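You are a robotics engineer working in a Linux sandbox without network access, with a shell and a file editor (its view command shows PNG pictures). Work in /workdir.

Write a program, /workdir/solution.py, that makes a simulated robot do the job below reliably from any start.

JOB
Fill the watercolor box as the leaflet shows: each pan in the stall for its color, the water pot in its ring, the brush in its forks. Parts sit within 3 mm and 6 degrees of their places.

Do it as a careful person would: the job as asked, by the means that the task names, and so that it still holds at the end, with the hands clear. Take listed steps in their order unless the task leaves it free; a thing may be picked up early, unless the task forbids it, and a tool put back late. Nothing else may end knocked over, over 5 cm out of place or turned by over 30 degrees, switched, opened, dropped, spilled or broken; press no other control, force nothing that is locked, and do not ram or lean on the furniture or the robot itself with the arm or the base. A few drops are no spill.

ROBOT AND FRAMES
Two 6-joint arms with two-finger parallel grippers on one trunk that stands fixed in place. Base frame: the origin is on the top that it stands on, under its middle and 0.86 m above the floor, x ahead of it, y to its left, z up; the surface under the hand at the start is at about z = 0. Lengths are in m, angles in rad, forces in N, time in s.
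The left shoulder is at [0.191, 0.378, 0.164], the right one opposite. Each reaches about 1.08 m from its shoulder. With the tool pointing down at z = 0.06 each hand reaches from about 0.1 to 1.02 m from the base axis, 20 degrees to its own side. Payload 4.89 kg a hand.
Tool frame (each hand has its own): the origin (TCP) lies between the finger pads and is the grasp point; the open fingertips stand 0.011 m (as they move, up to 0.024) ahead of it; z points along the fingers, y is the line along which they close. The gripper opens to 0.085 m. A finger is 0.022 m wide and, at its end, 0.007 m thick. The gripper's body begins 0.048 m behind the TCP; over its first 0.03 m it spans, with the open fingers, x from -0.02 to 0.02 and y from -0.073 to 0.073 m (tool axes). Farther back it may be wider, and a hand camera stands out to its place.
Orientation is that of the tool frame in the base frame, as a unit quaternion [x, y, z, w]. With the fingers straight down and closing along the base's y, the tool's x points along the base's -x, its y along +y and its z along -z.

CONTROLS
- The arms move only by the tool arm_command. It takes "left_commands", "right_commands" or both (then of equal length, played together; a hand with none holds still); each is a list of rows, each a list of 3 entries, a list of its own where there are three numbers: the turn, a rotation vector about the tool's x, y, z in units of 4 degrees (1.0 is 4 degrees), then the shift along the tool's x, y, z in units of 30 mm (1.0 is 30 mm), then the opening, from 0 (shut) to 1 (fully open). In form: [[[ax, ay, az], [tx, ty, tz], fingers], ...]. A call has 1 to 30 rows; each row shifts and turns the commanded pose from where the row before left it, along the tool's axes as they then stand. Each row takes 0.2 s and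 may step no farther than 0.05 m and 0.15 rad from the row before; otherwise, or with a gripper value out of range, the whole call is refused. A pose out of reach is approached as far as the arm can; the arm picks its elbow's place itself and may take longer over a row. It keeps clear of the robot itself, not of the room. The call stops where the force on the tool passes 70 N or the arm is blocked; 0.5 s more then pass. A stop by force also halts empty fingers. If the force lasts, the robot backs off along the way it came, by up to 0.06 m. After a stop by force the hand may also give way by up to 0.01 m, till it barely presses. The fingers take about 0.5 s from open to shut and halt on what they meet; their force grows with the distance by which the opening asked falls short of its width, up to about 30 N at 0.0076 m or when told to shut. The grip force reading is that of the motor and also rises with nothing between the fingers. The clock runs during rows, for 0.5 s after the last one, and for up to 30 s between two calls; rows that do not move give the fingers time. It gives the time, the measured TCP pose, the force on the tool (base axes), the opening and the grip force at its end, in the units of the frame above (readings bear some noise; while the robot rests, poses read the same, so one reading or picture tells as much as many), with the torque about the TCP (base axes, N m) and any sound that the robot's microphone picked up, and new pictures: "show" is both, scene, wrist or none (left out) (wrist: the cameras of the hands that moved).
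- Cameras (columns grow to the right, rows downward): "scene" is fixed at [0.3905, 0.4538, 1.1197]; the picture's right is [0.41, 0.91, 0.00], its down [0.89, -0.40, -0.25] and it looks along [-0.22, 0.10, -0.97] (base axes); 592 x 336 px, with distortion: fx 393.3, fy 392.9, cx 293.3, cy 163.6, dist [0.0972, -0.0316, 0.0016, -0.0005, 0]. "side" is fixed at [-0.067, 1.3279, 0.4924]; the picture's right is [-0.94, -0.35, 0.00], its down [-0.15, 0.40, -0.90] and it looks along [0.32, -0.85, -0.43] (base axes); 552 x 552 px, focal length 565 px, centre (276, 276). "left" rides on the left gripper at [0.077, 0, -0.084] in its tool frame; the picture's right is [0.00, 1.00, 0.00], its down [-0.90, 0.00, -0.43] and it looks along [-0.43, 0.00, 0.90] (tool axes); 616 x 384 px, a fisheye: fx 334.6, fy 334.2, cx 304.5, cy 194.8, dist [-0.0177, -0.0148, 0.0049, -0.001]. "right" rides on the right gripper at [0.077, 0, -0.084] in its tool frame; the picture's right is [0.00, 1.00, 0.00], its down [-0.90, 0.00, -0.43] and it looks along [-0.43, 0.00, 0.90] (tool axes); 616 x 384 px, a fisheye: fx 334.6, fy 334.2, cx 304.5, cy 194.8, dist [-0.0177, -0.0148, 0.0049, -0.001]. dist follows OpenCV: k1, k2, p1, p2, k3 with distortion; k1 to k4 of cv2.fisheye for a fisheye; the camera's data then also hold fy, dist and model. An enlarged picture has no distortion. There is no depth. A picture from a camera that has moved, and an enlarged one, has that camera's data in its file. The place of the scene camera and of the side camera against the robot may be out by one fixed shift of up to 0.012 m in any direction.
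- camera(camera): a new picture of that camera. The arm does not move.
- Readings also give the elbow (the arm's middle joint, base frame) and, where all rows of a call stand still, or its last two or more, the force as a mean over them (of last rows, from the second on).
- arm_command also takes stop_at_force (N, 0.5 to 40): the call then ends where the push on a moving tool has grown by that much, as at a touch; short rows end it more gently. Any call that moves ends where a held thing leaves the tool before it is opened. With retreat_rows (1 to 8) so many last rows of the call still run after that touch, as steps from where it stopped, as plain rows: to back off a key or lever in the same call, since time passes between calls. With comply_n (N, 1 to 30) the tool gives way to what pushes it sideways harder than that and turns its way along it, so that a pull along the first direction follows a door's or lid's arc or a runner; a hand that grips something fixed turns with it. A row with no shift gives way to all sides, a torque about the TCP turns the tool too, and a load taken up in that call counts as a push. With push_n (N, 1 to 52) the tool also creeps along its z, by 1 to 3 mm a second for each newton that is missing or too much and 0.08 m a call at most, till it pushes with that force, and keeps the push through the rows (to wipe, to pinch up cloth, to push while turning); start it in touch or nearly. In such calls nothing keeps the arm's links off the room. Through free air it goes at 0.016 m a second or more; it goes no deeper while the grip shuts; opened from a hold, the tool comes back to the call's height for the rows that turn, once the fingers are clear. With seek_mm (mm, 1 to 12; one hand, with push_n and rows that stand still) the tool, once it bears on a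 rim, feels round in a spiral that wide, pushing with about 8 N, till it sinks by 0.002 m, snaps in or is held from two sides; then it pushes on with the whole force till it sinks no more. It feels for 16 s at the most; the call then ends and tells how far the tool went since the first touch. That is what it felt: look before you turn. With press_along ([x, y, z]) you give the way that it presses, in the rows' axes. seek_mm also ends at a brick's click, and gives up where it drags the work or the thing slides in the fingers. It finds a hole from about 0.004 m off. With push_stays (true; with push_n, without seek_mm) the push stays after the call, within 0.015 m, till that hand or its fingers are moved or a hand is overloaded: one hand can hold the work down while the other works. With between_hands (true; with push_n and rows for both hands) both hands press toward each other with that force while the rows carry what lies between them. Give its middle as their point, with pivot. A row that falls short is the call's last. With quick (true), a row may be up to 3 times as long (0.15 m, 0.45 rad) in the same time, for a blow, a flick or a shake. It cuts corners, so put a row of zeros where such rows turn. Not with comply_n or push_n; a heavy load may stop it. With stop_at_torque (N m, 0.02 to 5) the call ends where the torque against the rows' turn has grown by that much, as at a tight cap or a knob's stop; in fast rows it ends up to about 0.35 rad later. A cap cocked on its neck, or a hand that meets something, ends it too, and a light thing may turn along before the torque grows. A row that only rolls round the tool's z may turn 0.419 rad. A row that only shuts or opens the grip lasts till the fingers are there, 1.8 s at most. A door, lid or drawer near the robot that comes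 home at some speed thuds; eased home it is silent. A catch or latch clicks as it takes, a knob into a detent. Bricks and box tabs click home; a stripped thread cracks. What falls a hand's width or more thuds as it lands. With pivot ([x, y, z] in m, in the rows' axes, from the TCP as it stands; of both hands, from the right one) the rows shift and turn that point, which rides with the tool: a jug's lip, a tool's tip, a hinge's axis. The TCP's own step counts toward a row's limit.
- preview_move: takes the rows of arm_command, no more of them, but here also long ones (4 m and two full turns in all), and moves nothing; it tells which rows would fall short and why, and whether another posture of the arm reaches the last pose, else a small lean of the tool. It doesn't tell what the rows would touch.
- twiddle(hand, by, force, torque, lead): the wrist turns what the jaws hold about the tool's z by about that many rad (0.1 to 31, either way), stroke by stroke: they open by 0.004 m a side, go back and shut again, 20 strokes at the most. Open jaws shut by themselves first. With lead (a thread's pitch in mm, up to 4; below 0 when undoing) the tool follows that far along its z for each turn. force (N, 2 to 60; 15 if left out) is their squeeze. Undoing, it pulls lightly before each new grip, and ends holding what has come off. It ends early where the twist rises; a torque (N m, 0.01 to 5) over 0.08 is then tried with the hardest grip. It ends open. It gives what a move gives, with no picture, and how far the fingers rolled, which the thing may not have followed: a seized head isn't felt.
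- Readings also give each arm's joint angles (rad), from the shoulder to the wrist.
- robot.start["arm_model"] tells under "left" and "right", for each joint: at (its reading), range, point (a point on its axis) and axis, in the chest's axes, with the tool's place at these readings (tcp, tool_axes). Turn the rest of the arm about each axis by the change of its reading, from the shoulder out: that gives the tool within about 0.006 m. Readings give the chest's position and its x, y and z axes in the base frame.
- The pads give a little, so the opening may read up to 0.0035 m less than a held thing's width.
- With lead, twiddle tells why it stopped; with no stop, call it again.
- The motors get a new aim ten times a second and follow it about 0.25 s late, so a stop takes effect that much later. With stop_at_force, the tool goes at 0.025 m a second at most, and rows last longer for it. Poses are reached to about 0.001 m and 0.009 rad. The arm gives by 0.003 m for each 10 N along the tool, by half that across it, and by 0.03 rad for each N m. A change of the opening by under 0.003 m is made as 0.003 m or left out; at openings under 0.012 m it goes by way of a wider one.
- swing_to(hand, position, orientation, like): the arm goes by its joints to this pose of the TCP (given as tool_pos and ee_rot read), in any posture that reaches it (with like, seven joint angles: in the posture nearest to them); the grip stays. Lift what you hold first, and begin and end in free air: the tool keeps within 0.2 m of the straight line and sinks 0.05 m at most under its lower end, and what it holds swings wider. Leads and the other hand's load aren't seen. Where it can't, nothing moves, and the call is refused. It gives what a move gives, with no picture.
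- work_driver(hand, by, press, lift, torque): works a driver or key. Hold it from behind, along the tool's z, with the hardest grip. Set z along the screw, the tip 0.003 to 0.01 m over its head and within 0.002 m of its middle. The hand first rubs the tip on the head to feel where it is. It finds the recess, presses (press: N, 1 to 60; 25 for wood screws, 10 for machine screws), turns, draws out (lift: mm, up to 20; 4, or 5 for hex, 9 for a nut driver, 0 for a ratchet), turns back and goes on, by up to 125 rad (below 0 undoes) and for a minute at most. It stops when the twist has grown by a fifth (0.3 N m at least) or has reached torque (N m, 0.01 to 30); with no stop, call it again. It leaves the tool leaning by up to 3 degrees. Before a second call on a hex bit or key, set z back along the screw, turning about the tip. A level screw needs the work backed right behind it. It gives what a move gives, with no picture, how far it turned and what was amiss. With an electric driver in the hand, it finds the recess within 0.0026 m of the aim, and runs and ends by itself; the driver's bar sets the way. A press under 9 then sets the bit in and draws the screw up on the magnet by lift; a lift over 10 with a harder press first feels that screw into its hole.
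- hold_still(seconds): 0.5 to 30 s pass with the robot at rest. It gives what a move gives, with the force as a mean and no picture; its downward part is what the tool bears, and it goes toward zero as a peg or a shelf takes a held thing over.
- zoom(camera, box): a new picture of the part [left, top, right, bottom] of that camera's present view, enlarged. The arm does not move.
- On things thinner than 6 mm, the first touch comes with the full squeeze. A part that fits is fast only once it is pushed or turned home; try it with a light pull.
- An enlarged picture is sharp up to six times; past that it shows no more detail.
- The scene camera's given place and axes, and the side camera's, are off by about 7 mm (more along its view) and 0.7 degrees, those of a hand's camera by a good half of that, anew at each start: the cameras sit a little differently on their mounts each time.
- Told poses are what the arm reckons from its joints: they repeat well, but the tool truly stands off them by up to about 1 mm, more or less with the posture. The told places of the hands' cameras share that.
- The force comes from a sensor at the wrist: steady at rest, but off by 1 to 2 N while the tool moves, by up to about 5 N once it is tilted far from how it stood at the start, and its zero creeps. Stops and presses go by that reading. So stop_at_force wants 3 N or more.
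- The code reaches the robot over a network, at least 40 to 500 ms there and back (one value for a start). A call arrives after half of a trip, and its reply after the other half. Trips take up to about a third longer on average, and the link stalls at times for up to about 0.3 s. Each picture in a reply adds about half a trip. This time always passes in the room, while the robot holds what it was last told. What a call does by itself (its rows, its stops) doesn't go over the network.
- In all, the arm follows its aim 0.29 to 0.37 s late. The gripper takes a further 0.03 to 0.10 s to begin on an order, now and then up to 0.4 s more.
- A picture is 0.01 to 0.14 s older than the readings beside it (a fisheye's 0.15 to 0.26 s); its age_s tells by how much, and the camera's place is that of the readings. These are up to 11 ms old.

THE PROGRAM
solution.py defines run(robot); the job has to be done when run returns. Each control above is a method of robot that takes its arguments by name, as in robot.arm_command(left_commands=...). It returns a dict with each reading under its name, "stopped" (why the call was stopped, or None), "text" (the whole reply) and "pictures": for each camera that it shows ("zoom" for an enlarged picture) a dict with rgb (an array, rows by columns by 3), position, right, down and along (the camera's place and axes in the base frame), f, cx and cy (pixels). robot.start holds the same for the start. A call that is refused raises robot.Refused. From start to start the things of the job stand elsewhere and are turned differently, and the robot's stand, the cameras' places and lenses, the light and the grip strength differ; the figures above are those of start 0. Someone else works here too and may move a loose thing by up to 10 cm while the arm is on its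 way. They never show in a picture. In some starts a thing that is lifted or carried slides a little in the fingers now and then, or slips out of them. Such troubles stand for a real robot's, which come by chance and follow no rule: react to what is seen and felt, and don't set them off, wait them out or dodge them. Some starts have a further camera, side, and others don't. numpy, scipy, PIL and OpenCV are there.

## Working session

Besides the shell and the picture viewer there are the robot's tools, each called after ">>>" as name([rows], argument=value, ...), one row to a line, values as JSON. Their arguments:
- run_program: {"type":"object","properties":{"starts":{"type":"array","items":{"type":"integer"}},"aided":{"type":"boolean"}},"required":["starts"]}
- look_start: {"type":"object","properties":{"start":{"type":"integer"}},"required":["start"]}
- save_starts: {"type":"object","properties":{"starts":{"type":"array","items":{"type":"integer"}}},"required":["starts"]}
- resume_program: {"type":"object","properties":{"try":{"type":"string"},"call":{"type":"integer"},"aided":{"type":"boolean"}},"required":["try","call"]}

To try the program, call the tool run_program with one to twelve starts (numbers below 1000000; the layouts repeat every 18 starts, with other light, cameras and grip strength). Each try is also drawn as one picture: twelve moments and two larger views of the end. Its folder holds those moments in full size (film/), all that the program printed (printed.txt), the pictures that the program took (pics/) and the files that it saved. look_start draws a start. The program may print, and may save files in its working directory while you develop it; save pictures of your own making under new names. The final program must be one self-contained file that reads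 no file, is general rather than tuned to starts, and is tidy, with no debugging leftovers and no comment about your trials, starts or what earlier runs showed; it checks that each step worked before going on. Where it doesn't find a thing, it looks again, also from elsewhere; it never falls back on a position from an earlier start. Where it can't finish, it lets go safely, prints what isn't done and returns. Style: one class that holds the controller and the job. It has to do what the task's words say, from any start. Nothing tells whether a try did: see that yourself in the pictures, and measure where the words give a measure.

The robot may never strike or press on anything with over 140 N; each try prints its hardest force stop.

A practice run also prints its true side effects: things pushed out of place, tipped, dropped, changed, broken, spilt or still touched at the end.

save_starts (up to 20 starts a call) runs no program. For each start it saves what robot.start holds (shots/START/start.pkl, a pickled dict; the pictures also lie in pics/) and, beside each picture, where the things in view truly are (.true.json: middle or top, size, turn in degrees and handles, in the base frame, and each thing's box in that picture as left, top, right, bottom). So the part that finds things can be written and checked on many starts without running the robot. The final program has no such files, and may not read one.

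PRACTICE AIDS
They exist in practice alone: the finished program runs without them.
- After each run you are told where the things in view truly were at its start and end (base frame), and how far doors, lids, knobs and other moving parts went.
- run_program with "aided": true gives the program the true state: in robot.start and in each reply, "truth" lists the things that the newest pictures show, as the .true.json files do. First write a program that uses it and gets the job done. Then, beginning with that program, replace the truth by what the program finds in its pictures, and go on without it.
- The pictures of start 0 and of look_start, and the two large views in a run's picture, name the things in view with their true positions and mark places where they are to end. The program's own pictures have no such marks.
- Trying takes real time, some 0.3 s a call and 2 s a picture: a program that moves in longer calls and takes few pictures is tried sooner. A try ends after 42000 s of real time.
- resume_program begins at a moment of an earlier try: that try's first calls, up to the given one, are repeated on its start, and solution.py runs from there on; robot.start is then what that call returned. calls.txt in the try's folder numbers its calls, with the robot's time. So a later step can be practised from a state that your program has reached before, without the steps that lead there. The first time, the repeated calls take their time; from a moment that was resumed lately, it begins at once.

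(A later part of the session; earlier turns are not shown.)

>>> run_program(starts=[242,243,244,245,246,247,248,249,250,251,252,253])

```text
start 242: the program ran to its end; ended at 672 s after 329 calls; force stops 0; side effects: none; picture: runs/022_start242/film.png
truly, at the start (base frame, m): paint pan middle [0.322, 0.349, 0.016], turned 174.0 degrees; paint pan middle [0.297, 0.846, 0.012], turned 16.0 degrees; paint pan middle [0.231, 0.31, 0.016], turned -10.0 degrees; paint pan middle [0.357, 0.679, 0.016], turned 121.0 degrees; paint pan middle [0.408, 0.8, 0.014], turned -62.0 degrees; paint pan middle [0.197, 0.373, 0.016], turned 157.0 degrees; paint pan middle [0.36, 0.731, 0.016], turned 4.0 degrees; paint pan middle [0.205, 0.202, 0.014], turned 47.0 degrees; paint pan middle [0.264, 0.368, 0.016], turned 33.0 degrees; paint pan middle [0.312, 0.256, 0.016], turned -72.0 degrees; water pot middle [0.3, 0.764, 0.025], turned 126.0 degrees; pocket brush middle [0.356, 0.308, 0.013], turned -90.0 degrees; yellow t-shirt middle [0.242, 0.97, 0.032], its own corners (two of the hem, then the upper outer ends) [[0.186, 0.932, 0.001], [0.226, 0.953, 0.001], [0.322, 0.922, 0.005], [0.203, 1.061, 0.001]], the middle of its top edge [0.318, 1.017, 0.009], 23% lying open; glass mulling slab middle [0.52, -0.05, 0.005], turned -90.0 degrees; glass muller middle [0.33, -0.05, 0.05], turned 90.0 degrees; airbrush colour cup middle [0.38, 0.91, 0.016], turned 90.0 degrees
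truly, at the end (base frame, m): paint pan middle [0.262, 0.603, 0.02], turned -90.0 degrees; paint pan middle [0.261, 0.576, 0.02], turned 90.0 degrees; paint pan middle [0.262, 0.548, 0.02], turned 90.0 degrees; paint pan middle [0.262, 0.52, 0.02], turned 90.0 degrees; paint pan middle [0.262, 0.492, 0.02], turned 90.0 degrees; paint pan middle [0.2, 0.604, 0.02], turned -90.0 degrees; paint pan middle [0.2, 0.576, 0.02], turned -90.0 degrees; paint pan middle [0.2, 0.547, 0.02], turned 90.0 degrees; paint pan middle [0.2, 0.519, 0.02], turned 90.0 degrees; paint pan middle [0.2, 0.491, 0.02], turned -90.0 degrees; water pot middle [0.255, 0.445, 0.029], turned 34.0 degrees; pocket brush middle [0.23, 0.532, 0.028], turned -90.0 degrees; watercolor box middle [0.28, 0.52, 0.02], turned -90.0 degrees; watercolor parts board middle [0.28, 0.52, 0.006], turned -90.0 degrees; painting bench top left drawer middle [0.277, 0.68, -0.13], slid to 0.0 (shut 0.0, open 0.601); airbrush colour cup middle [0.38, 0.91, 0.016], turned 90.0 degrees
truly, parts that move: brush spinner crank turns from 0 (shut) to 360 (open) degrees: 0 at the start, 0 to 0 on the way, 0 at the end; ultrasonic run key slides from 0 (shut) to 4 (open) mm: -0 at the start, -0 to -0 on the way, -0 at the end; painting bench top left drawer slides from 0 (shut) to 601 (open) mm: 0 at the start, 0 to 0 on the way, 0 at the end; painting bench top right drawer slides from 0 (shut) to 601 (open) mm: 0 at the start, 0 to 0 on the way, 0 at the end; painting bench bottom left drawer slides from 0 (shut) to 601 (open) mm: 0 at the start, 0 to 0 on the way, 0 at the end
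red pan: it isn't where it was
water pot: it isn't held as it should be
The box is filled.

start 243: the program ran to its end; ended at 865 s after 385 calls; force stops 0; side effects: none; picture: runs/022_start243/film.png
truly, at the start (base frame, m): paint pan middle [0.405, 0.377, 0.015], turned 121.0 degrees; paint pan middle [0.279, 0.782, 0.016], turned -89.0 degrees; paint pan middle [0.143, 0.227, 0.008], turned -167.0 degrees; paint pan middle [0.302, 0.669, 0.016], turned -129.0 degrees; paint pan middle [0.197, 0.729, 0.016], turned 26.0 degrees; paint pan middle [0.258, 0.271, 0.016], turned 22.0 degrees; paint pan middle [0.13, 0.722, 0.008], turned -54.0 degrees; paint pan middle [0.344, 0.199, 0.013], turned -146.0 degrees; paint pan middle [0.264, 0.841, 0.013], turned 33.0 degrees; paint pan middle [0.184, 0.323, 0.016], turned -37.0 degrees; water pot middle [0.388, 0.775, 0.025], turned -137.0 degrees; pocket brush middle [0.356, 0.308, 0.013], turned -90.0 degrees; airbrush colour cup middle [0.38, 0.91, 0.016], turned 90.0 degrees; airbrush colour cup middle [0.38, 0.97, 0.016], turned 90.0 degrees; yellow t-shirt middle [0.242, 0.97, 0.032], its own corners (two of the hem, then the upper outer ends) [[0.186, 0.932, 0.001], [0.226, 0.953, 0.001], [0.322, 0.922, 0.005], [0.203, 1.061, 0.001]], the middle of its top edge [0.318, 1.017, 0.009], 23% lying open; ultrasonic run key middle [0.471, 0.858, 0.03], slid to -0.0 (shut 0.0, open 0.004)
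truly, at the end (base frame, m): paint pan middle [0.262, 0.604, 0.02], turned -90.0 degrees; paint pan middle [0.262, 0.575, 0.02], turned -90.0 degrees; paint pan middle [0.262, 0.547, 0.02], turned -90.0 degrees; paint pan middle [0.262, 0.52, 0.02], turned -90.0 degrees; paint pan middle [0.262, 0.492, 0.02], turned -90.0 degrees; paint pan middle [0.199, 0.604, 0.02], turned 90.0 degrees; paint pan middle [0.2, 0.575, 0.02], turned -90.0 degrees; paint pan middle [0.2, 0.548, 0.02], turned -90.0 degrees; paint pan middle [0.2, 0.52, 0.02], turned -90.0 degrees; paint pan middle [0.2, 0.492, 0.02], turned -90.0 degrees; water pot middle [0.254, 0.445, 0.029], turned 106.0 degrees; pocket brush middle [0.23, 0.533, 0.028], turned -90.0 degrees; watercolor box middle [0.28, 0.52, 0.02], turned -90.0 degrees; watercolor parts board middle [0.28, 0.52, 0.006], turned -90.0 degrees; painting bench top left drawer middle [0.277, 0.68, -0.13], slid to 0.0 (shut 0.0, open 0.601); airbrush colour cup middle [0.38, 0.91, 0.016], turned 90.0 degrees
truly, parts that move: ultrasonic run key slides from 0 (shut) to 4 (open) mm: -0 at the start, -0 to -0 on the way, -0 at the end; brush spinner crank turns from 0 (shut) to 360 (open) degrees: 0 at the start, 0 to 0 on the way, 0 at the end; painting bench top left drawer slides from 0 (shut) to 601 (open) mm: 0 at the start, 0 to 0 on the way, 0 at the end; paint shaker switch turns from 0 (shut) to 36 (open) degrees: -0 at the start, -0 to -0 on the way, -0 at the end; painting bench top right drawer slides from 0 (shut) to 601 (open) mm: 0 at the start, 0 to 0 on the way, 0 at the end; painting bench bottom right drawer slides from 0 (shut) to 601 (open) mm: 0 at the start, 0 to 0 on the way, 0 at the end; painting bench bottom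 left drawer slides from 0 (shut) to 601 (open) mm: 0 at the start, 0 to 0 on the way, 0 at the end
purple pan: it isn't where it was
red pan: the hand didn't get there
The box is filled.

start 244: the program ran to its end; ended at 1226 s after 495 calls; force stops 0; side effects: none; picture: runs/022_start244/film.png
truly, at the start (base frame, m): paint pan middle [0.398, 0.341, 0.016], turned -139.0 degrees; paint pan middle [0.383, 0.707, 0.016], turned 5.0 degrees; paint pan middle [0.195, 0.378, 0.016], turned -44.0 degrees; paint pan middle [0.303, 0.672, 0.016], turned -25.0 degrees; paint pan middle [0.269, 0.78, 0.016], turned -149.0 degrees; paint pan middle [0.259, 0.269, 0.016], turned 175.0 degrees; paint pan middle [0.191, 0.757, 0.016], turned -39.0 degrees; paint pan middle [0.163, 0.212, 0.016], turned -35.0 degrees; paint pan middle [0.337, 0.794, 0.016], turned 95.0 degrees; paint pan middle [0.317, 0.283, 0.016], turned -33.0 degrees; water pot middle [0.394, 0.807, 0.025], turned -84.0 degrees; pocket brush middle [0.356, 0.308, 0.013], turned -90.0 degrees; yellow t-shirt middle [0.242, 0.97, 0.032], its own corners (two of the hem, then the upper outer ends) [[0.186, 0.932, 0.001], [0.226, 0.953, 0.001], [0.322, 0.922, 0.005], [0.203, 1.061, 0.001]], the middle of its top edge [0.318, 1.017, 0.009], 23% lying open; ink bottle middle [0.762, 0.113, 0.321], turned -71.0 degrees; ink bottle middle [0.776, -0.065, 0.321], turned -103.0 degrees; airbrush colour cup middle [0.38, 0.91, 0.016], turned 90.0 degrees
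truly, at the end (base frame, m): paint pan middle [0.262, 0.603, 0.02], turned 90.0 degrees; paint pan middle [0.262, 0.576, 0.02], turned 90.0 degrees; paint pan middle [0.262, 0.547, 0.02], turned 90.0 degrees; paint pan middle [0.262, 0.519, 0.02], turned -90.0 degrees; paint pan middle [0.262, 0.491, 0.02], turned 90.0 degrees; paint pan middle [0.2, 0.604, 0.02], turned -90.0 degrees; paint pan middle [0.2, 0.575, 0.02], turned -90.0 degrees; paint pan middle [0.2, 0.547, 0.02], turned 91.0 degrees; paint pan middle [0.2, 0.519, 0.02], turned 91.0 degrees; paint pan middle [0.2, 0.491, 0.02], turned -90.0 degrees; water pot middle [0.255, 0.444, 0.029], turned 155.0 degrees; pocket brush middle [0.23, 0.532, 0.028], turned -92.0 degrees; watercolor box middle [0.28, 0.519, 0.02], turned -90.0 degrees; watercolor parts board middle [0.28, 0.52, 0.006], turned -90.0 degrees; airbrush colour cup middle [0.38, 0.91, 0.016], turned 90.0 degrees; watercolor leaflet middle [0.562, 0.57, 0.133], turned -86.0 degrees
truly, parts that move: brush spinner crank turns from 0 (shut) to 360 (open) degrees: 0 at the start, 0 to 0 on the way, 0 at the end; ultrasonic run key slides from 0 (shut) to 4 (open) mm: -0 at the start, -0 to -0 on the way, -0 at the end
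purple pan: it isn't held as it should be
purple pan: it isn't where it was
purple pan: it isn't held as it should be
The box is filled.

start 245: the program ran to its end; ended at 877 s after 398 calls; force stops 0; side effects: none; picture: runs/022_start245/film.png
truly, at the start (base frame, m): paint pan middle [0.41, 0.311, 0.013], turned -130.0 degrees; paint pan middle [0.18, 0.677, 0.016], turned -89.0 degrees; paint pan middle [0.259, 0.222, 0.016], turned 24.0 degrees; paint pan middle [0.269, 0.767, 0.016], turned -133.0 degrees; paint pan middle [0.186, 0.787, 0.016], turned 76.0 degrees; paint pan middle [0.3, 0.288, 0.016], turned 111.0 degrees; paint pan middle [0.334, 0.796, 0.016], turned 73.0 degrees; paint pan middle [0.154, 0.222, 0.014], turned 27.0 degrees; paint pan middle [0.313, 0.677, 0.016], turned -32.0 degrees; paint pan middle [0.26, 0.37, 0.016], turned 131.0 degrees; water pot middle [0.388, 0.705, 0.025], turned 25.0 degrees; pocket brush middle [0.356, 0.308, 0.013], turned -90.0 degrees; airbrush colour cup middle [0.38, 0.91, 0.016], turned 90.0 degrees; airbrush colour cup middle [0.38, 0.97, 0.016], turned 90.0 degrees; yellow t-shirt middle [0.242, 0.97, 0.032], its own corners (two of the hem, then the upper outer ends) [[0.186, 0.932, 0.001], [0.226, 0.953, 0.001], [0.322, 0.922, 0.005], [0.203, 1.061, 0.001]], the middle of its top edge [0.318, 1.017, 0.009], 23% lying open; ultrasonic run key middle [0.471, 0.858, 0.03], slid to -0.0 (shut 0.0, open 0.004)
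truly, at the end (base frame, m): paint pan middle [0.261, 0.603, 0.02], turned 90.0 degrees; paint pan middle [0.261, 0.575, 0.02], turned -90.0 degrees; paint pan middle [0.261, 0.547, 0.02], turned 90.0 degrees; paint pan middle [0.262, 0.519, 0.02], turned -90.0 degrees; paint pan middle [0.261, 0.491, 0.02], turned -90.0 degrees; paint pan middle [0.199, 0.603, 0.02], turned -90.0 degrees; paint pan middle [0.2, 0.575, 0.02], turned 90.0 degrees; paint pan middle [0.2, 0.547, 0.02], turned 90.0 degrees; paint pan middle [0.199, 0.519, 0.02], turned -90.0 degrees; paint pan middle [0.2, 0.491, 0.02], turned 90.0 degrees; water pot middle [0.255, 0.444, 0.029], turned -80.0 degrees; pocket brush middle [0.23, 0.532, 0.028], turned -90.0 degrees; watercolor box middle [0.28, 0.519, 0.02], turned -90.0 degrees; watercolor parts board middle [0.28, 0.52, 0.006], turned -90.0 degrees; airbrush colour cup middle [0.38, 0.91, 0.016], turned 90.0 degrees; ultrasonic run key middle [0.471, 0.858, 0.03], slid to -0.0 (shut 0.0, open 0.004)
truly, parts that move: ultrasonic run key slides from 0 (shut) to 4 (open) mm: -0 at the start, -0 to -0 on the way, -0 at the end; brush spinner crank turns from 0 (shut) to 360 (open) degrees: 0 at the start, 0 to 0 on the way, 0 at the end
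green pan: it isn't held as it should be
The box is filled.

start 246: the program ran to its end; ended at 682 s after 314 calls; force stops 0; side effects: none; picture: runs/022_start246/film.png
truly, at the start (base frame, m): paint pan middle [0.3, 0.277, 0.016], turned 166.0 degrees; paint pan middle [0.247, 0.676, 0.016], turned -180.0 degrees; paint pan middle [0.398, 0.3, 0.016], turned -143.0 degrees; paint pan middle [0.352, 0.665, 0.016], turned 42.0 degrees; paint pan middle [0.332, 0.837, 0.014], turned 170.0 degrees; paint pan middle [0.237, 0.2, 0.013], turned 131.0 degrees; paint pan middle [0.346, 0.758, 0.016], turned -39.0 degrees; paint pan middle [0.171, 0.292, 0.016], turned -179.0 degrees; paint pan middle [0.232, 0.815, 0.016], turned 74.0 degrees; paint pan middle [0.317, 0.331, 0.016], turned -172.0 degrees; water pot middle [0.195, 0.674, 0.025], turned -10.0 degrees; pocket brush middle [0.356, 0.308, 0.013], turned -90.0 degrees; airbrush colour cup middle [0.38, 0.91, 0.016], turned 90.0 degrees; airbrush colour cup middle [0.38, 0.97, 0.016], turned 90.0 degrees; ultrasonic run key middle [0.471, 0.858, 0.03], slid to -0.0 (shut 0.0, open 0.004); yellow t-shirt middle [0.242, 0.97, 0.032], its own corners (two of the hem, then the upper outer ends) [[0.186, 0.932, 0.001], [0.226, 0.953, 0.001], [0.322, 0.922, 0.005], [0.203, 1.061, 0.001]], the middle of its top edge [0.318, 1.017, 0.009], 23% lying open
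truly, at the end (base frame, m): paint pan middle [0.261, 0.605, 0.02], turned -90.0 degrees; paint pan middle [0.261, 0.576, 0.02], turned 91.0 degrees; paint pan middle [0.261, 0.548, 0.02], turned 89.0 degrees; paint pan middle [0.261, 0.52, 0.02], turned 90.0 degrees; paint pan middle [0.261, 0.492, 0.02], turned -90.0 degrees; paint pan middle [0.199, 0.604, 0.02], turned 90.0 degrees; paint pan middle [0.2, 0.576, 0.02], turned -90.0 degrees; paint pan middle [0.199, 0.548, 0.02], turned -90.0 degrees; paint pan middle [0.2, 0.52, 0.02], turned 90.0 degrees; paint pan middle [0.199, 0.492, 0.02], turned -91.0 degrees; water pot middle [0.254, 0.446, 0.029], turned -81.0 degrees; pocket brush middle [0.23, 0.533, 0.028], turned -90.0 degrees; watercolor box middle [0.279, 0.52, 0.02], turned -90.0 degrees; watercolor parts board middle [0.28, 0.52, 0.006], turned -90.0 degrees; watercolor leaflet middle [0.555, 0.584, 0.133], turned -87.0 degrees; airbrush colour cup middle [0.38, 0.91, 0.016], turned 90.0 degrees
truly, parts that move: ultrasonic run key slides from 0 (shut) to 4 (open) mm: -0 at the start, -0 to -0 on the way, -0 at the end; brush spinner crank turns from 0 (shut) to 360 (open) degrees: 0 at the start, 0 to 0 on the way, 0 at the end
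brown pan: it isn't where it was
The box is filled.

start 247: the program ran to its end; ended at 778 s after 356 calls; force stops 0; side effects: none; picture: runs/022_start247/film.png
truly, at the start (base frame, m): paint pan middle [0.408, 0.328, 0.014], turned -144.0 degrees; paint pan middle [0.267, 0.726, 0.016], turned -68.0 degrees; paint pan middle [0.292, 0.227, 0.016], turned 151.0 degrees; paint pan middle [0.381, 0.811, 0.016], turned -131.0 degrees; paint pan middle [0.156, 0.844, 0.012], turned -49.0 degrees; paint pan middle [0.166, 0.331, 0.016], turned 49.0 degrees; paint pan middle [0.384, 0.752, 0.016], turned -12.0 degrees; paint pan middle [0.157, 0.199, 0.013], turned -17.0 degrees; paint pan middle [0.171, 0.767, 0.016], turned -161.0 degrees; paint pan middle [0.221, 0.323, 0.016], turned -140.0 degrees; water pot middle [0.271, 0.784, 0.025], turned -126.0 degrees; pocket brush middle [0.356, 0.308, 0.013], turned -90.0 degrees; airbrush colour cup middle [0.38, 0.91, 0.016], turned 90.0 degrees; airbrush colour cup middle [0.38, 0.97, 0.016], turned 90.0 degrees; yellow t-shirt middle [0.242, 0.97, 0.032], its own corners (two of the hem, then the upper outer ends) [[0.186, 0.932, 0.001], [0.226, 0.953, 0.001], [0.322, 0.922, 0.005], [0.203, 1.061, 0.001]], the middle of its top edge [0.318, 1.017, 0.009], 23% lying open; ultrasonic run key middle [0.471, 0.858, 0.03], slid to -0.0 (shut 0.0, open 0.004)
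truly, at the end (base frame, m): paint pan middle [0.262, 0.603, 0.02], turned 90.0 degrees; paint pan middle [0.262, 0.575, 0.02], turned 90.0 degrees; paint pan middle [0.262, 0.548, 0.02], turned -90.0 degrees; paint pan middle [0.262, 0.52, 0.02], turned 90.0 degrees; paint pan middle [0.262, 0.492, 0.02], turned 90.0 degrees; paint pan middle [0.199, 0.604, 0.02], turned -90.0 degrees; paint pan middle [0.2, 0.575, 0.02], turned -90.0 degrees; paint pan middle [0.2, 0.547, 0.02], turned -90.0 degrees; paint pan middle [0.2, 0.519, 0.02], turned -90.0 degrees; paint pan middle [0.2, 0.492, 0.02], turned -90.0 degrees; water pot middle [0.255, 0.444, 0.029], turned 145.0 degrees; pocket brush middle [0.231, 0.532, 0.028], turned -90.0 degrees; watercolor box middle [0.28, 0.52, 0.02], turned -90.0 degrees; watercolor parts board middle [0.28, 0.52, 0.006], turned -90.0 degrees; painting bench top left drawer middle [0.277, 0.68, -0.13], slid to 0.0 (shut 0.0, open 0.601); airbrush colour cup middle [0.38, 0.91, 0.016], turned 90.0 degrees
truly, parts that move: ultrasonic run key slides from 0 (shut) to 4 (open) mm: -0 at the start, -0 to -0 on the way, -0 at the end; brush spinner crank turns from 0 (shut) to 360 (open) degrees: 0 at the start, 0 to 0 on the way, 0 at the end; painting bench top left drawer slides from 0 (shut) to 601 (open) mm: 0 at the start, 0 to 0 on the way, 0 at the end; paint shaker switch turns from 0 (shut) to 36 (open) degrees: -0 at the start, -0 to -0 on the way, -0 at the end; painting bench top right drawer slides from 0 (shut) to 601 (open) mm: 0 at the start, 0 to 0 on the way, 0 at the end; painting bench bottom left drawer slides from 0 (shut) to 601 (open) mm: 0 at the start, 0 to 0 on the way, 0 at the end; painting bench bottom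 right drawer slides from 0 (shut) to 601 (open) mm: 0 at the start, 0 to 0 on the way, 0 at the end
purple pan: it isn't held as it should be
The box is filled.

start 248: the program ran to its end; ended at 642 s after 296 calls; force stops 0; side effects: none; picture: runs/022_start248/film.png
truly, at the start (base frame, m): paint pan middle [0.397, 0.351, 0.016], turned -88.0 degrees; paint pan middle [0.294, 0.726, 0.016], turned 91.0 degrees; paint pan middle [0.264, 0.249, 0.016], turned 44.0 degrees; paint pan middle [0.136, 0.718, 0.012], turned -179.0 degrees; paint pan middle [0.298, 0.771, 0.016], turned -119.0 degrees; paint pan middle [0.364, 0.218, 0.016], turned -172.0 degrees; paint pan middle [0.39, 0.798, 0.016], turned -73.0 degrees; paint pan middle [0.23, 0.308, 0.016], turned -153.0 degrees; paint pan middle [0.357, 0.661, 0.016], turned -72.0 degrees; paint pan middle [0.406, 0.276, 0.014], turned 131.0 degrees; water pot middle [0.157, 0.846, 0.021], turned -143.0 degrees; pocket brush middle [0.356, 0.308, 0.013], turned -90.0 degrees; rinsing jar middle [0.49, 0.23, 0.05], turned 90.0 degrees; glass mulling slab middle [0.52, -0.05, 0.005], turned -90.0 degrees; glass muller middle [0.33, -0.05, 0.05], turned 90.0 degrees; ink bottle middle [0.762, 0.113, 0.321], turned -71.0 degrees
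truly, at the end (base frame, m): paint pan middle [0.262, 0.605, 0.02], turned -90.0 degrees; paint pan middle [0.262, 0.576, 0.02], turned 90.0 degrees; paint pan middle [0.262, 0.549, 0.02], turned 90.0 degrees; paint pan middle [0.262, 0.52, 0.02], turned -90.0 degrees; paint pan middle [0.261, 0.492, 0.02], turned 90.0 degrees; paint pan middle [0.2, 0.604, 0.02], turned -90.0 degrees; paint pan middle [0.2, 0.576, 0.02], turned 90.0 degrees; paint pan middle [0.2, 0.548, 0.02], turned -90.0 degrees; paint pan middle [0.2, 0.52, 0.02], turned -90.0 degrees; paint pan middle [0.2, 0.492, 0.02], turned -89.0 degrees; water pot middle [0.255, 0.445, 0.029], turned 14.0 degrees; pocket brush middle [0.23, 0.532, 0.028], turned -90.0 degrees; watercolor box middle [0.28, 0.52, 0.02], turned -90.0 degrees; watercolor parts board middle [0.28, 0.52, 0.006], turned -90.0 degrees; painting bench top left drawer middle [0.277, 0.68, -0.13], slid to 0.0 (shut 0.0, open 0.601); airbrush colour cup middle [0.38, 0.91, 0.016], turned 90.0 degrees
truly, parts that move: ultrasonic run key slides from 0 (shut) to 4 (open) mm: -0 at the start, -0 to -0 on the way, -0 at the end; brush spinner crank turns from 0 (shut) to 360 (open) degrees: 0 at the start, 0 to 0 on the way, 0 at the end; painting bench top left drawer slides from 0 (shut) to 601 (open) mm: 0 at the start, 0 to 0 on the way, 0 at the end; painting bench top right drawer slides from 0 (shut) to 601 (open) mm: 0 at the start, 0 to 0 on the way, 0 at the end; painting bench bottom left drawer slides from 0 (shut) to 601 (open) mm: 0 at the start, 0 to 0 on the way, 0 at the end
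The box is filled.

start 249: the program ran to its end; ended at 780 s after 330 calls; force stops 0; side effects: none; picture: runs/022_start249/film.png
truly, at the start (base frame, m): paint pan middle [0.325, 0.216, 0.016], turned 104.0 degrees; paint pan middle [0.294, 0.771, 0.016], turned -151.0 degrees; paint pan middle [0.234, 0.225, 0.016], turned -89.0 degrees; paint pan middle [0.3, 0.85, 0.012], turned 90.0 degrees; paint pan middle [0.413, 0.704, 0.012], turned 90.0 degrees; paint pan middle [0.152, 0.219, 0.014], turned -43.0 degrees; paint pan middle [0.24, 0.82, 0.016], turned 72.0 degrees; paint pan middle [0.244, 0.358, 0.016], turned 152.0 degrees; paint pan middle [0.373, 0.796, 0.016], turned -144.0 degrees; paint pan middle [0.408, 0.309, 0.014], turned -151.0 degrees; water pot middle [0.353, 0.701, 0.025], turned -115.0 degrees; pocket brush middle [0.356, 0.308, 0.013], turned -90.0 degrees; yellow t-shirt middle [0.242, 0.97, 0.032], its own corners (two of the hem, then the upper outer ends) [[0.186, 0.932, 0.001], [0.226, 0.953, 0.001], [0.322, 0.922, 0.005], [0.203, 1.061, 0.001]], the middle of its top edge [0.318, 1.017, 0.009], 23% lying open; glass mulling slab middle [0.52, -0.05, 0.005], turned -90.0 degrees; ink bottle middle [0.767, 0.063, 0.321], turned -89.0 degrees; glass muller middle [0.33, -0.05, 0.05], turned 90.0 degrees
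truly, at the end (base frame, m): paint pan middle [0.262, 0.603, 0.02], turned -90.0 degrees; paint pan middle [0.262, 0.575, 0.02], turned 90.0 degrees; paint pan middle [0.262, 0.548, 0.02], turned 90.0 degrees; paint pan middle [0.261, 0.519, 0.02], turned -90.0 degrees; paint pan middle [0.262, 0.492, 0.02], turned -90.0 degrees; paint pan middle [0.2, 0.603, 0.02], turned 90.0 degrees; paint pan middle [0.199, 0.575, 0.02], turned 90.0 degrees; paint pan middle [0.2, 0.547, 0.02], turned -91.0 degrees; paint pan middle [0.2, 0.519, 0.02], turned 90.0 degrees; paint pan middle [0.2, 0.492, 0.02], turned 90.0 degrees; water pot middle [0.255, 0.444, 0.029], turned -170.0 degrees; pocket brush middle [0.23, 0.531, 0.028], turned -90.0 degrees; watercolor box middle [0.28, 0.52, 0.02], turned -90.0 degrees; watercolor parts board middle [0.28, 0.52, 0.006], turned -90.0 degrees; painting bench top left drawer middle [0.277, 0.68, -0.13], slid to 0.0 (shut 0.0, open 0.601); airbrush colour cup middle [0.38, 0.91, 0.016], turned 90.0 degrees
truly, parts that move: brush spinner crank turns from 0 (shut) to 360 (open) degrees: 0 at the start, 0 to 0 on the way, 0 at the end; ultrasonic run key slides from 0 (shut) to 4 (open) mm: -0 at the start, -0 to -0 on the way, -0 at the end; painting bench top left drawer slides from 0 (shut) to 601 (open) mm: 0 at the start, 0 to 0 on the way, 0 at the end; painting bench top right drawer slides from 0 (shut) to 601 (open) mm: 0 at the start, 0 to 0 on the way, 0 at the end; painting bench bottom left drawer slides from 0 (shut) to 601 (open) mm: 0 at the start, 0 to 0 on the way, 0 at the end; painting bench bottom right drawer slides from 0 (shut) to 601 (open) mm: 0 at the start, 0 to 0 on the way, 0 at the end
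The box is filled.

start 250: the program ran to its end; ended at 1712 s after 776 calls; force stops 0; side effects: none; picture: runs/022_start250/film.png
truly, at the start (base frame, m): paint pan middle [0.303, 0.235, 0.016], turned 79.0 degrees; paint pan middle [0.349, 0.789, 0.016], turned -115.0 degrees; paint pan middle [0.15, 0.312, 0.013], turned 149.0 degrees; paint pan middle [0.412, 0.657, 0.013], turned 77.0 degrees; paint pan middle [0.257, 0.67, 0.016], turned 147.0 degrees; paint pan middle [0.412, 0.247, 0.013], turned -80.0 degrees; paint pan middle [0.146, 0.835, 0.012], turned -61.0 degrees; paint pan middle [0.285, 0.376, 0.016], turned 111.0 degrees; paint pan middle [0.276, 0.803, 0.016], turned 99.0 degrees; paint pan middle [0.252, 0.194, 0.012], turned 8.0 degrees; water pot middle [0.337, 0.711, 0.025], turned 106.0 degrees; pocket brush middle [0.356, 0.308, 0.013], turned -90.0 degrees; yellow t-shirt middle [0.242, 0.97, 0.032], its own corners (two of the hem, then the upper outer ends) [[0.186, 0.932, 0.001], [0.226, 0.953, 0.001], [0.322, 0.922, 0.005], [0.203, 1.061, 0.001]], the middle of its top edge [0.318, 1.017, 0.009], 23% lying open; airbrush colour cup middle [0.38, 0.91, 0.016], turned 90.0 degrees; glass muller middle [0.33, -0.05, 0.05], turned 90.0 degrees; airbrush colour cup middle [0.38, 0.97, 0.016], turned 90.0 degrees
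truly, at the end (base frame, m): paint pan middle [0.262, 0.602, 0.02], turned 90.0 degrees; paint pan middle [0.262, 0.573, 0.02], turned -90.0 degrees; paint pan middle [0.262, 0.546, 0.02], turned -90.0 degrees; paint pan middle [0.262, 0.517, 0.02], turned -90.0 degrees; paint pan middle [0.262, 0.49, 0.02], turned 90.0 degrees; paint pan middle [0.2, 0.602, 0.02], turned -90.0 degrees; paint pan middle [0.2, 0.574, 0.02], turned 90.0 degrees; paint pan middle [0.2, 0.546, 0.02], turned -90.0 degrees; paint pan middle [0.199, 0.517, 0.02], turned -90.0 degrees; paint pan middle [0.2, 0.49, 0.02], turned -90.0 degrees; water pot middle [0.255, 0.443, 0.029], turned 59.0 degrees; pocket brush middle [0.28, 0.698, 0.013], turned -120.0 degrees; watercolor box middle [0.28, 0.517, 0.02], turned -90.0 degrees; watercolor parts board middle [0.28, 0.517, 0.006], turned -90.0 degrees; airbrush colour cup middle [0.38, 0.91, 0.016], turned 90.0 degrees; ultrasonic run key middle [0.471, 0.858, 0.03], slid to -0.0 (shut 0.0, open 0.004)
truly, parts that move: brush spinner crank turns from 0 (shut) to 360 (open) degrees: 0 at the start, 0 to 0 on the way, 0 at the end; ultrasonic run key slides from 0 (shut) to 4 (open) mm: -0 at the start, -0 to -0 on the way, -0 at the end; painting bench top right drawer slides from 0 (shut) to 601 (open) mm: 0 at the start, 0 to 0 on the way, 0 at the end
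teal pan: it isn't held as it should be
Not in place: brush.

start 251: the program ran to its end; ended at 689 s after 317 calls; force stops 0; side effects: none; picture: runs/022_start251/film.png
truly, at the start (base frame, m): paint pan middle [0.165, 0.2, 0.013], turned 4.0 degrees; paint pan middle [0.145, 0.716, 0.012], turned -155.0 degrees; paint pan middle [0.195, 0.254, 0.016], turned 96.0 degrees; paint pan middle [0.348, 0.783, 0.016], turned 179.0 degrees; paint pan middle [0.264, 0.84, 0.013], turned -27.0 degrees; paint pan middle [0.215, 0.362, 0.016], turned 122.0 degrees; paint pan middle [0.248, 0.783, 0.016], turned 171.0 degrees; paint pan middle [0.289, 0.281, 0.016], turned -159.0 degrees; paint pan middle [0.258, 0.661, 0.016], turned -46.0 degrees; paint pan middle [0.41, 0.358, 0.012], turned 0.0 degrees; water pot middle [0.349, 0.846, 0.021], turned 16.0 degrees; pocket brush middle [0.356, 0.308, 0.013], turned -90.0 degrees; airbrush colour cup middle [0.38, 0.91, 0.016], turned 90.0 degrees; airbrush colour cup middle [0.38, 0.97, 0.016], turned 90.0 degrees; ultrasonic run key middle [0.471, 0.858, 0.03], slid to -0.0 (shut 0.0, open 0.004); yellow t-shirt middle [0.242, 0.97, 0.032], its own corners (two of the hem, then the upper outer ends) [[0.186, 0.932, 0.001], [0.226, 0.953, 0.001], [0.322, 0.922, 0.005], [0.203, 1.061, 0.001]], the middle of its top edge [0.318, 1.017, 0.009], 23% lying open
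truly, at the end (base frame, m): paint pan middle [0.262, 0.603, 0.02], turned 90.0 degrees; paint pan middle [0.262, 0.576, 0.02], turned 90.0 degrees; paint pan middle [0.262, 0.548, 0.02], turned -90.0 degrees; paint pan middle [0.263, 0.52, 0.02], turned 90.0 degrees; paint pan middle [0.262, 0.492, 0.02], turned 90.0 degrees; paint pan middle [0.2, 0.604, 0.02], turned -90.0 degrees; paint pan middle [0.2, 0.575, 0.02], turned 90.0 degrees; paint pan middle [0.2, 0.547, 0.02], turned -90.0 degrees; paint pan middle [0.2, 0.519, 0.02], turned 90.0 degrees; paint pan middle [0.2, 0.491, 0.02], turned -90.0 degrees; water pot middle [0.255, 0.444, 0.029], turned 115.0 degrees; pocket brush middle [0.231, 0.532, 0.028], turned -90.0 degrees; watercolor box middle [0.28, 0.52, 0.02], turned -90.0 degrees; watercolor parts board middle [0.28, 0.52, 0.006], turned -90.0 degrees; airbrush colour cup middle [0.38, 0.91, 0.016], turned 90.0 degrees; yellow t-shirt middle [0.242, 0.97, 0.032], its own corners (two of the hem, then the upper outer ends) [[0.186, 0.932, 0.001], [0.226, 0.953, 0.001], [0.322, 0.922, 0.005], [0.203, 1.061, 0.001]], the middle of its top edge [0.318, 1.017, 0.009], 23% lying open
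truly, parts that move: ultrasonic run key slides from 0 (shut) to 4 (open) mm: -0 at the start, -0 to -0 on the way, -0 at the end; brush spinner crank turns from 0 (shut) to 360 (open) degrees: 0 at the start, 0 to 0 on the way, 0 at the end
The box is filled.

start 252: the program ran to its end; ended at 615 s after 290 calls; force stops 0; side effects: none; picture: runs/022_start252/film.png
truly, at the start (base frame, m): paint pan middle [0.253, 0.667, 0.016], turned 130.0 degrees; paint pan middle [0.352, 0.668, 0.016], turned 97.0 degrees; paint pan middle [0.269, 0.22, 0.016], turned -75.0 degrees; paint pan middle [0.144, 0.762, 0.008], turned -3.0 degrees; paint pan middle [0.328, 0.8, 0.016], turned 77.0 degrees; paint pan middle [0.233, 0.312, 0.016], turned 23.0 degrees; paint pan middle [0.223, 0.803, 0.016], turned 164.0 degrees; paint pan middle [0.177, 0.222, 0.016], turned -161.0 degrees; paint pan middle [0.148, 0.834, 0.013], turned -101.0 degrees; paint pan middle [0.291, 0.346, 0.016], turned -149.0 degrees; water pot middle [0.266, 0.73, 0.025], turned 52.0 degrees; pocket brush middle [0.356, 0.308, 0.013], turned -90.0 degrees; airbrush colour cup middle [0.38, 0.91, 0.016], turned 90.0 degrees; airbrush colour cup middle [0.38, 0.97, 0.016], turned 90.0 degrees; ultrasonic run key middle [0.471, 0.858, 0.03], slid to -0.0 (shut 0.0, open 0.004); yellow t-shirt middle [0.242, 0.97, 0.032], its own corners (two of the hem, then the upper outer ends) [[0.186, 0.932, 0.001], [0.226, 0.953, 0.001], [0.322, 0.922, 0.005], [0.203, 1.061, 0.001]], the middle of its top edge [0.318, 1.017, 0.009], 23% lying open
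truly, at the end (base frame, m): paint pan middle [0.262, 0.604, 0.02], turned 90.0 degrees; paint pan middle [0.261, 0.576, 0.02], turned 90.0 degrees; paint pan middle [0.262, 0.548, 0.02], turned 90.0 degrees; paint pan middle [0.262, 0.52, 0.02], turned 90.0 degrees; paint pan middle [0.262, 0.492, 0.02], turned -90.0 degrees; paint pan middle [0.2, 0.604, 0.02], turned 90.0 degrees; paint pan middle [0.2, 0.576, 0.02], turned 90.0 degrees; paint pan middle [0.2, 0.548, 0.02], turned -90.0 degrees; paint pan middle [0.2, 0.52, 0.02], turned 90.0 degrees; paint pan middle [0.2, 0.492, 0.02], turned -90.0 degrees; water pot middle [0.255, 0.445, 0.029], turned 21.0 degrees; pocket brush middle [0.231, 0.533, 0.028], turned -90.0 degrees; watercolor box middle [0.28, 0.52, 0.02], turned -90.0 degrees; watercolor parts board middle [0.28, 0.52, 0.006], turned -90.0 degrees; painting bench top left drawer middle [0.277, 0.68, -0.13], slid to 0.0 (shut 0.0, open 0.601); watercolor leaflet middle [0.535, 0.554, 0.133], turned -85.0 degrees
truly, parts that move: ultrasonic run key slides from 0 (shut) to 4 (open) mm: -0 at the start, -0 to -0 on the way, -0 at the end; brush spinner crank turns from 0 (shut) to 360 (open) degrees: 0 at the start, 0 to 0 on the way, 0 at the end; painting bench top left drawer slides from 0 (shut) to 601 (open) mm: 0 at the start, 0 to 0 on the way, 0 at the end; painting bench top right drawer slides from 0 (shut) to 601 (open) mm: 0 at the start, 0 to 0 on the way, 0 at the end; painting bench bottom left drawer slides from 0 (shut) to 601 (open) mm: 0 at the start, 0 to 0 on the way, 0 at the end; painting bench bottom right drawer slides from 0 (shut) to 601 (open) mm: 0 at the start, 0 to 0 on the way, 0 at the end
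The box is filled.

start 253: the program ran to its end; ended at 648 s after 307 calls; force stops 0; side effects: none; picture: runs/022_start253/film.png
truly, at the start (base frame, m): paint pan middle [0.214, 0.228, 0.016], turned 162.0 degrees; paint pan middle [0.351, 0.66, 0.016], turned -14.0 degrees; paint pan middle [0.159, 0.197, 0.013], turned 2.0 degrees; paint pan middle [0.336, 0.735, 0.016], turned -139.0 degrees; paint pan middle [0.21, 0.765, 0.016], turned 97.0 degrees; paint pan middle [0.15, 0.303, 0.013], turned -65.0 degrees; paint pan middle [0.405, 0.82, 0.015], turned -149.0 degrees; paint pan middle [0.219, 0.276, 0.016], turned -104.0 degrees; paint pan middle [0.278, 0.844, 0.013], turned 40.0 degrees; paint pan middle [0.205, 0.368, 0.016], turned -85.0 degrees; water pot middle [0.19, 0.829, 0.025], turned 98.0 degrees; pocket brush middle [0.356, 0.308, 0.013], turned -90.0 degrees; yellow t-shirt middle [0.242, 0.97, 0.032], its own corners (two of the hem, then the upper outer ends) [[0.186, 0.932, 0.001], [0.226, 0.953, 0.001], [0.322, 0.922, 0.005], [0.203, 1.061, 0.001]], the middle of its top edge [0.318, 1.017, 0.009], 23% lying open; glass mulling slab middle [0.52, -0.05, 0.005], turned -90.0 degrees; rinsing jar middle [0.49, 0.23, 0.05], turned 90.0 degrees; glass muller middle [0.33, -0.05, 0.05], turned 90.0 degrees
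truly, at the end (base frame, m): paint pan middle [0.264, 0.605, 0.02], turned -90.0 degrees; paint pan middle [0.263, 0.576, 0.02], turned -90.0 degrees; paint pan middle [0.263, 0.548, 0.02], turned 90.0 degrees; paint pan middle [0.263, 0.521, 0.02], turned -90.0 degrees; paint pan middle [0.263, 0.493, 0.02], turned -90.0 degrees; paint pan middle [0.201, 0.605, 0.02], turned 89.0 degrees; paint pan middle [0.201, 0.577, 0.02], turned 90.0 degrees; paint pan middle [0.201, 0.549, 0.02], turned 90.0 degrees; paint pan middle [0.2, 0.521, 0.02], turned -90.0 degrees; paint pan middle [0.2, 0.493, 0.02], turned -90.0 degrees; water pot middle [0.255, 0.446, 0.029], turned 39.0 degrees; pocket brush middle [0.232, 0.533, 0.028], turned -90.0 degrees; watercolor box middle [0.281, 0.52, 0.02], turned -90.0 degrees; watercolor parts board middle [0.281, 0.52, 0.006], turned -90.0 degrees; airbrush colour cup middle [0.38, 0.91, 0.016], turned 90.0 degrees; yellow t-shirt middle [0.242, 0.97, 0.032], its own corners (two of the hem, then the upper outer ends) [[0.186, 0.932, 0.001], [0.226, 0.953, 0.001], [0.322, 0.922, 0.005], [0.203, 1.061, 0.001]], the middle of its top edge [0.318, 1.017, 0.009], 23% lying open
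truly, parts that move: brush spinner crank turns from 0 (shut) to 360 (open) degrees: 0 at the start, 0 to 0 on the way, 0 at the end; ultrasonic run key slides from 0 (shut) to 4 (open) mm: -0 at the start, -0 to -0 on the way, -0 at the end
The box is filled.
```

```bash
cd /workdir && md5sum job.py solution.py job_v8.py && cat runs/022_start250/printed.txt && head -3 runs/022_start250/calls.txt && wc -l runs/022_start250/calls.txt && ls runs/022_start250 && ls runs/022_start250/pics | wc -l && cat sheet.py
```

```text
5e08230eaee3ed04106dd228350f56fc  job.py
5e08230eaee3ed04106dd228350f56fc  solution.py
5e08230eaee3ed04106dd228350f56fc  job_v8.py
teal pan: it isn't held as it should be
Not in place: brush.
1 3.3 s arm_command
2 7.1 s arm_command
3 7.3 s zoom
776 runs/022_start250/calls.txt
calls.txt
film
film.png
pics
printed.txt
solution.py
474
import sys,glob,cv2,numpy as np
d='runs/'+sys.argv[1]; a,b,st=map(int,sys.argv[2:5])
z=[(int(l.split()[0]),float(l.split()[1])) for l in open(d+'/calls.txt') if l.split()[-1]=='zoom']
P=sorted(glob.glob(d+'/pics/*zoom.png'),key=lambda f:int(f.split('/')[-1].split('_')[0])); T=[]; S=110
for (n,t),f in list(zip(z,P))[a:b:st]:
    im=cv2.imread(f); k=min(S/im.shape[1],S/im.shape[0]); im=cv2.resize(im,None,fx=k,fy=k,interpolation=cv2.INTER_AREA)
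    c=np.zeros((S,S,3),np.uint8); c[:im.shape[0],:im.shape[1]]=im[:S,:S]; cv2.putText(c,'%d %ds'%(n,t),(2,12),0,.4,(0,255,255),1); T.append(c)
T+=[0*T[0]]*(-len(T)%12)
cv2.imwrite('viz/a.png',np.vstack([np.hstack(T[i:i+12]) for i in range(0,len(T),12)]))
```

View /workdir/runs/022_start250/film.png

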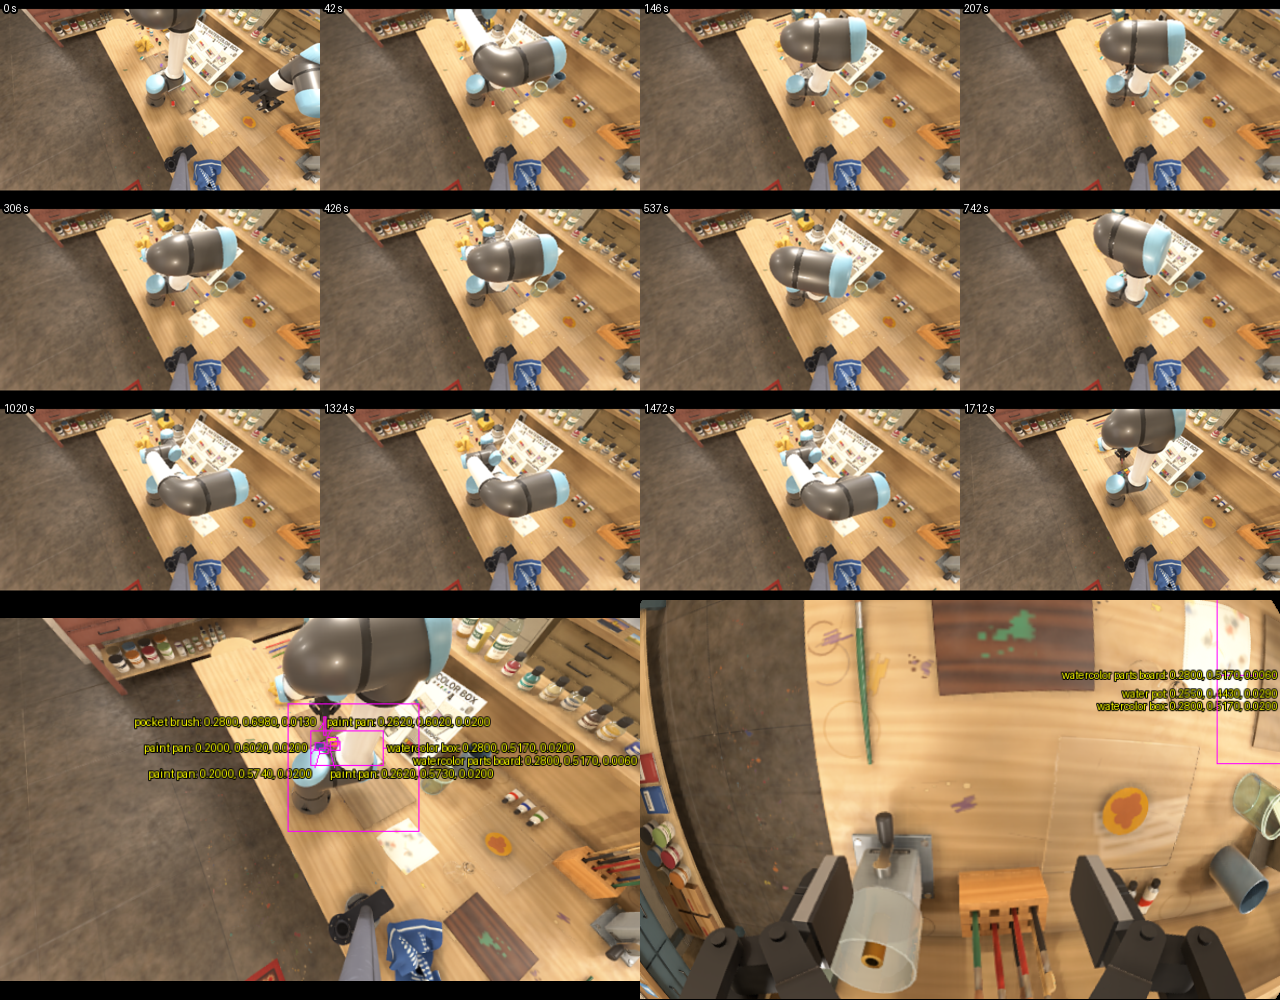

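```bash
cd /workdir && export OMP_NUM_THREADS=1 OPENBLAS_NUM_THREADS=1 && grep -c zoom runs/022_start250/calls.txt; python sheet.py 022_start250 90 240 1
```

```text
233
```

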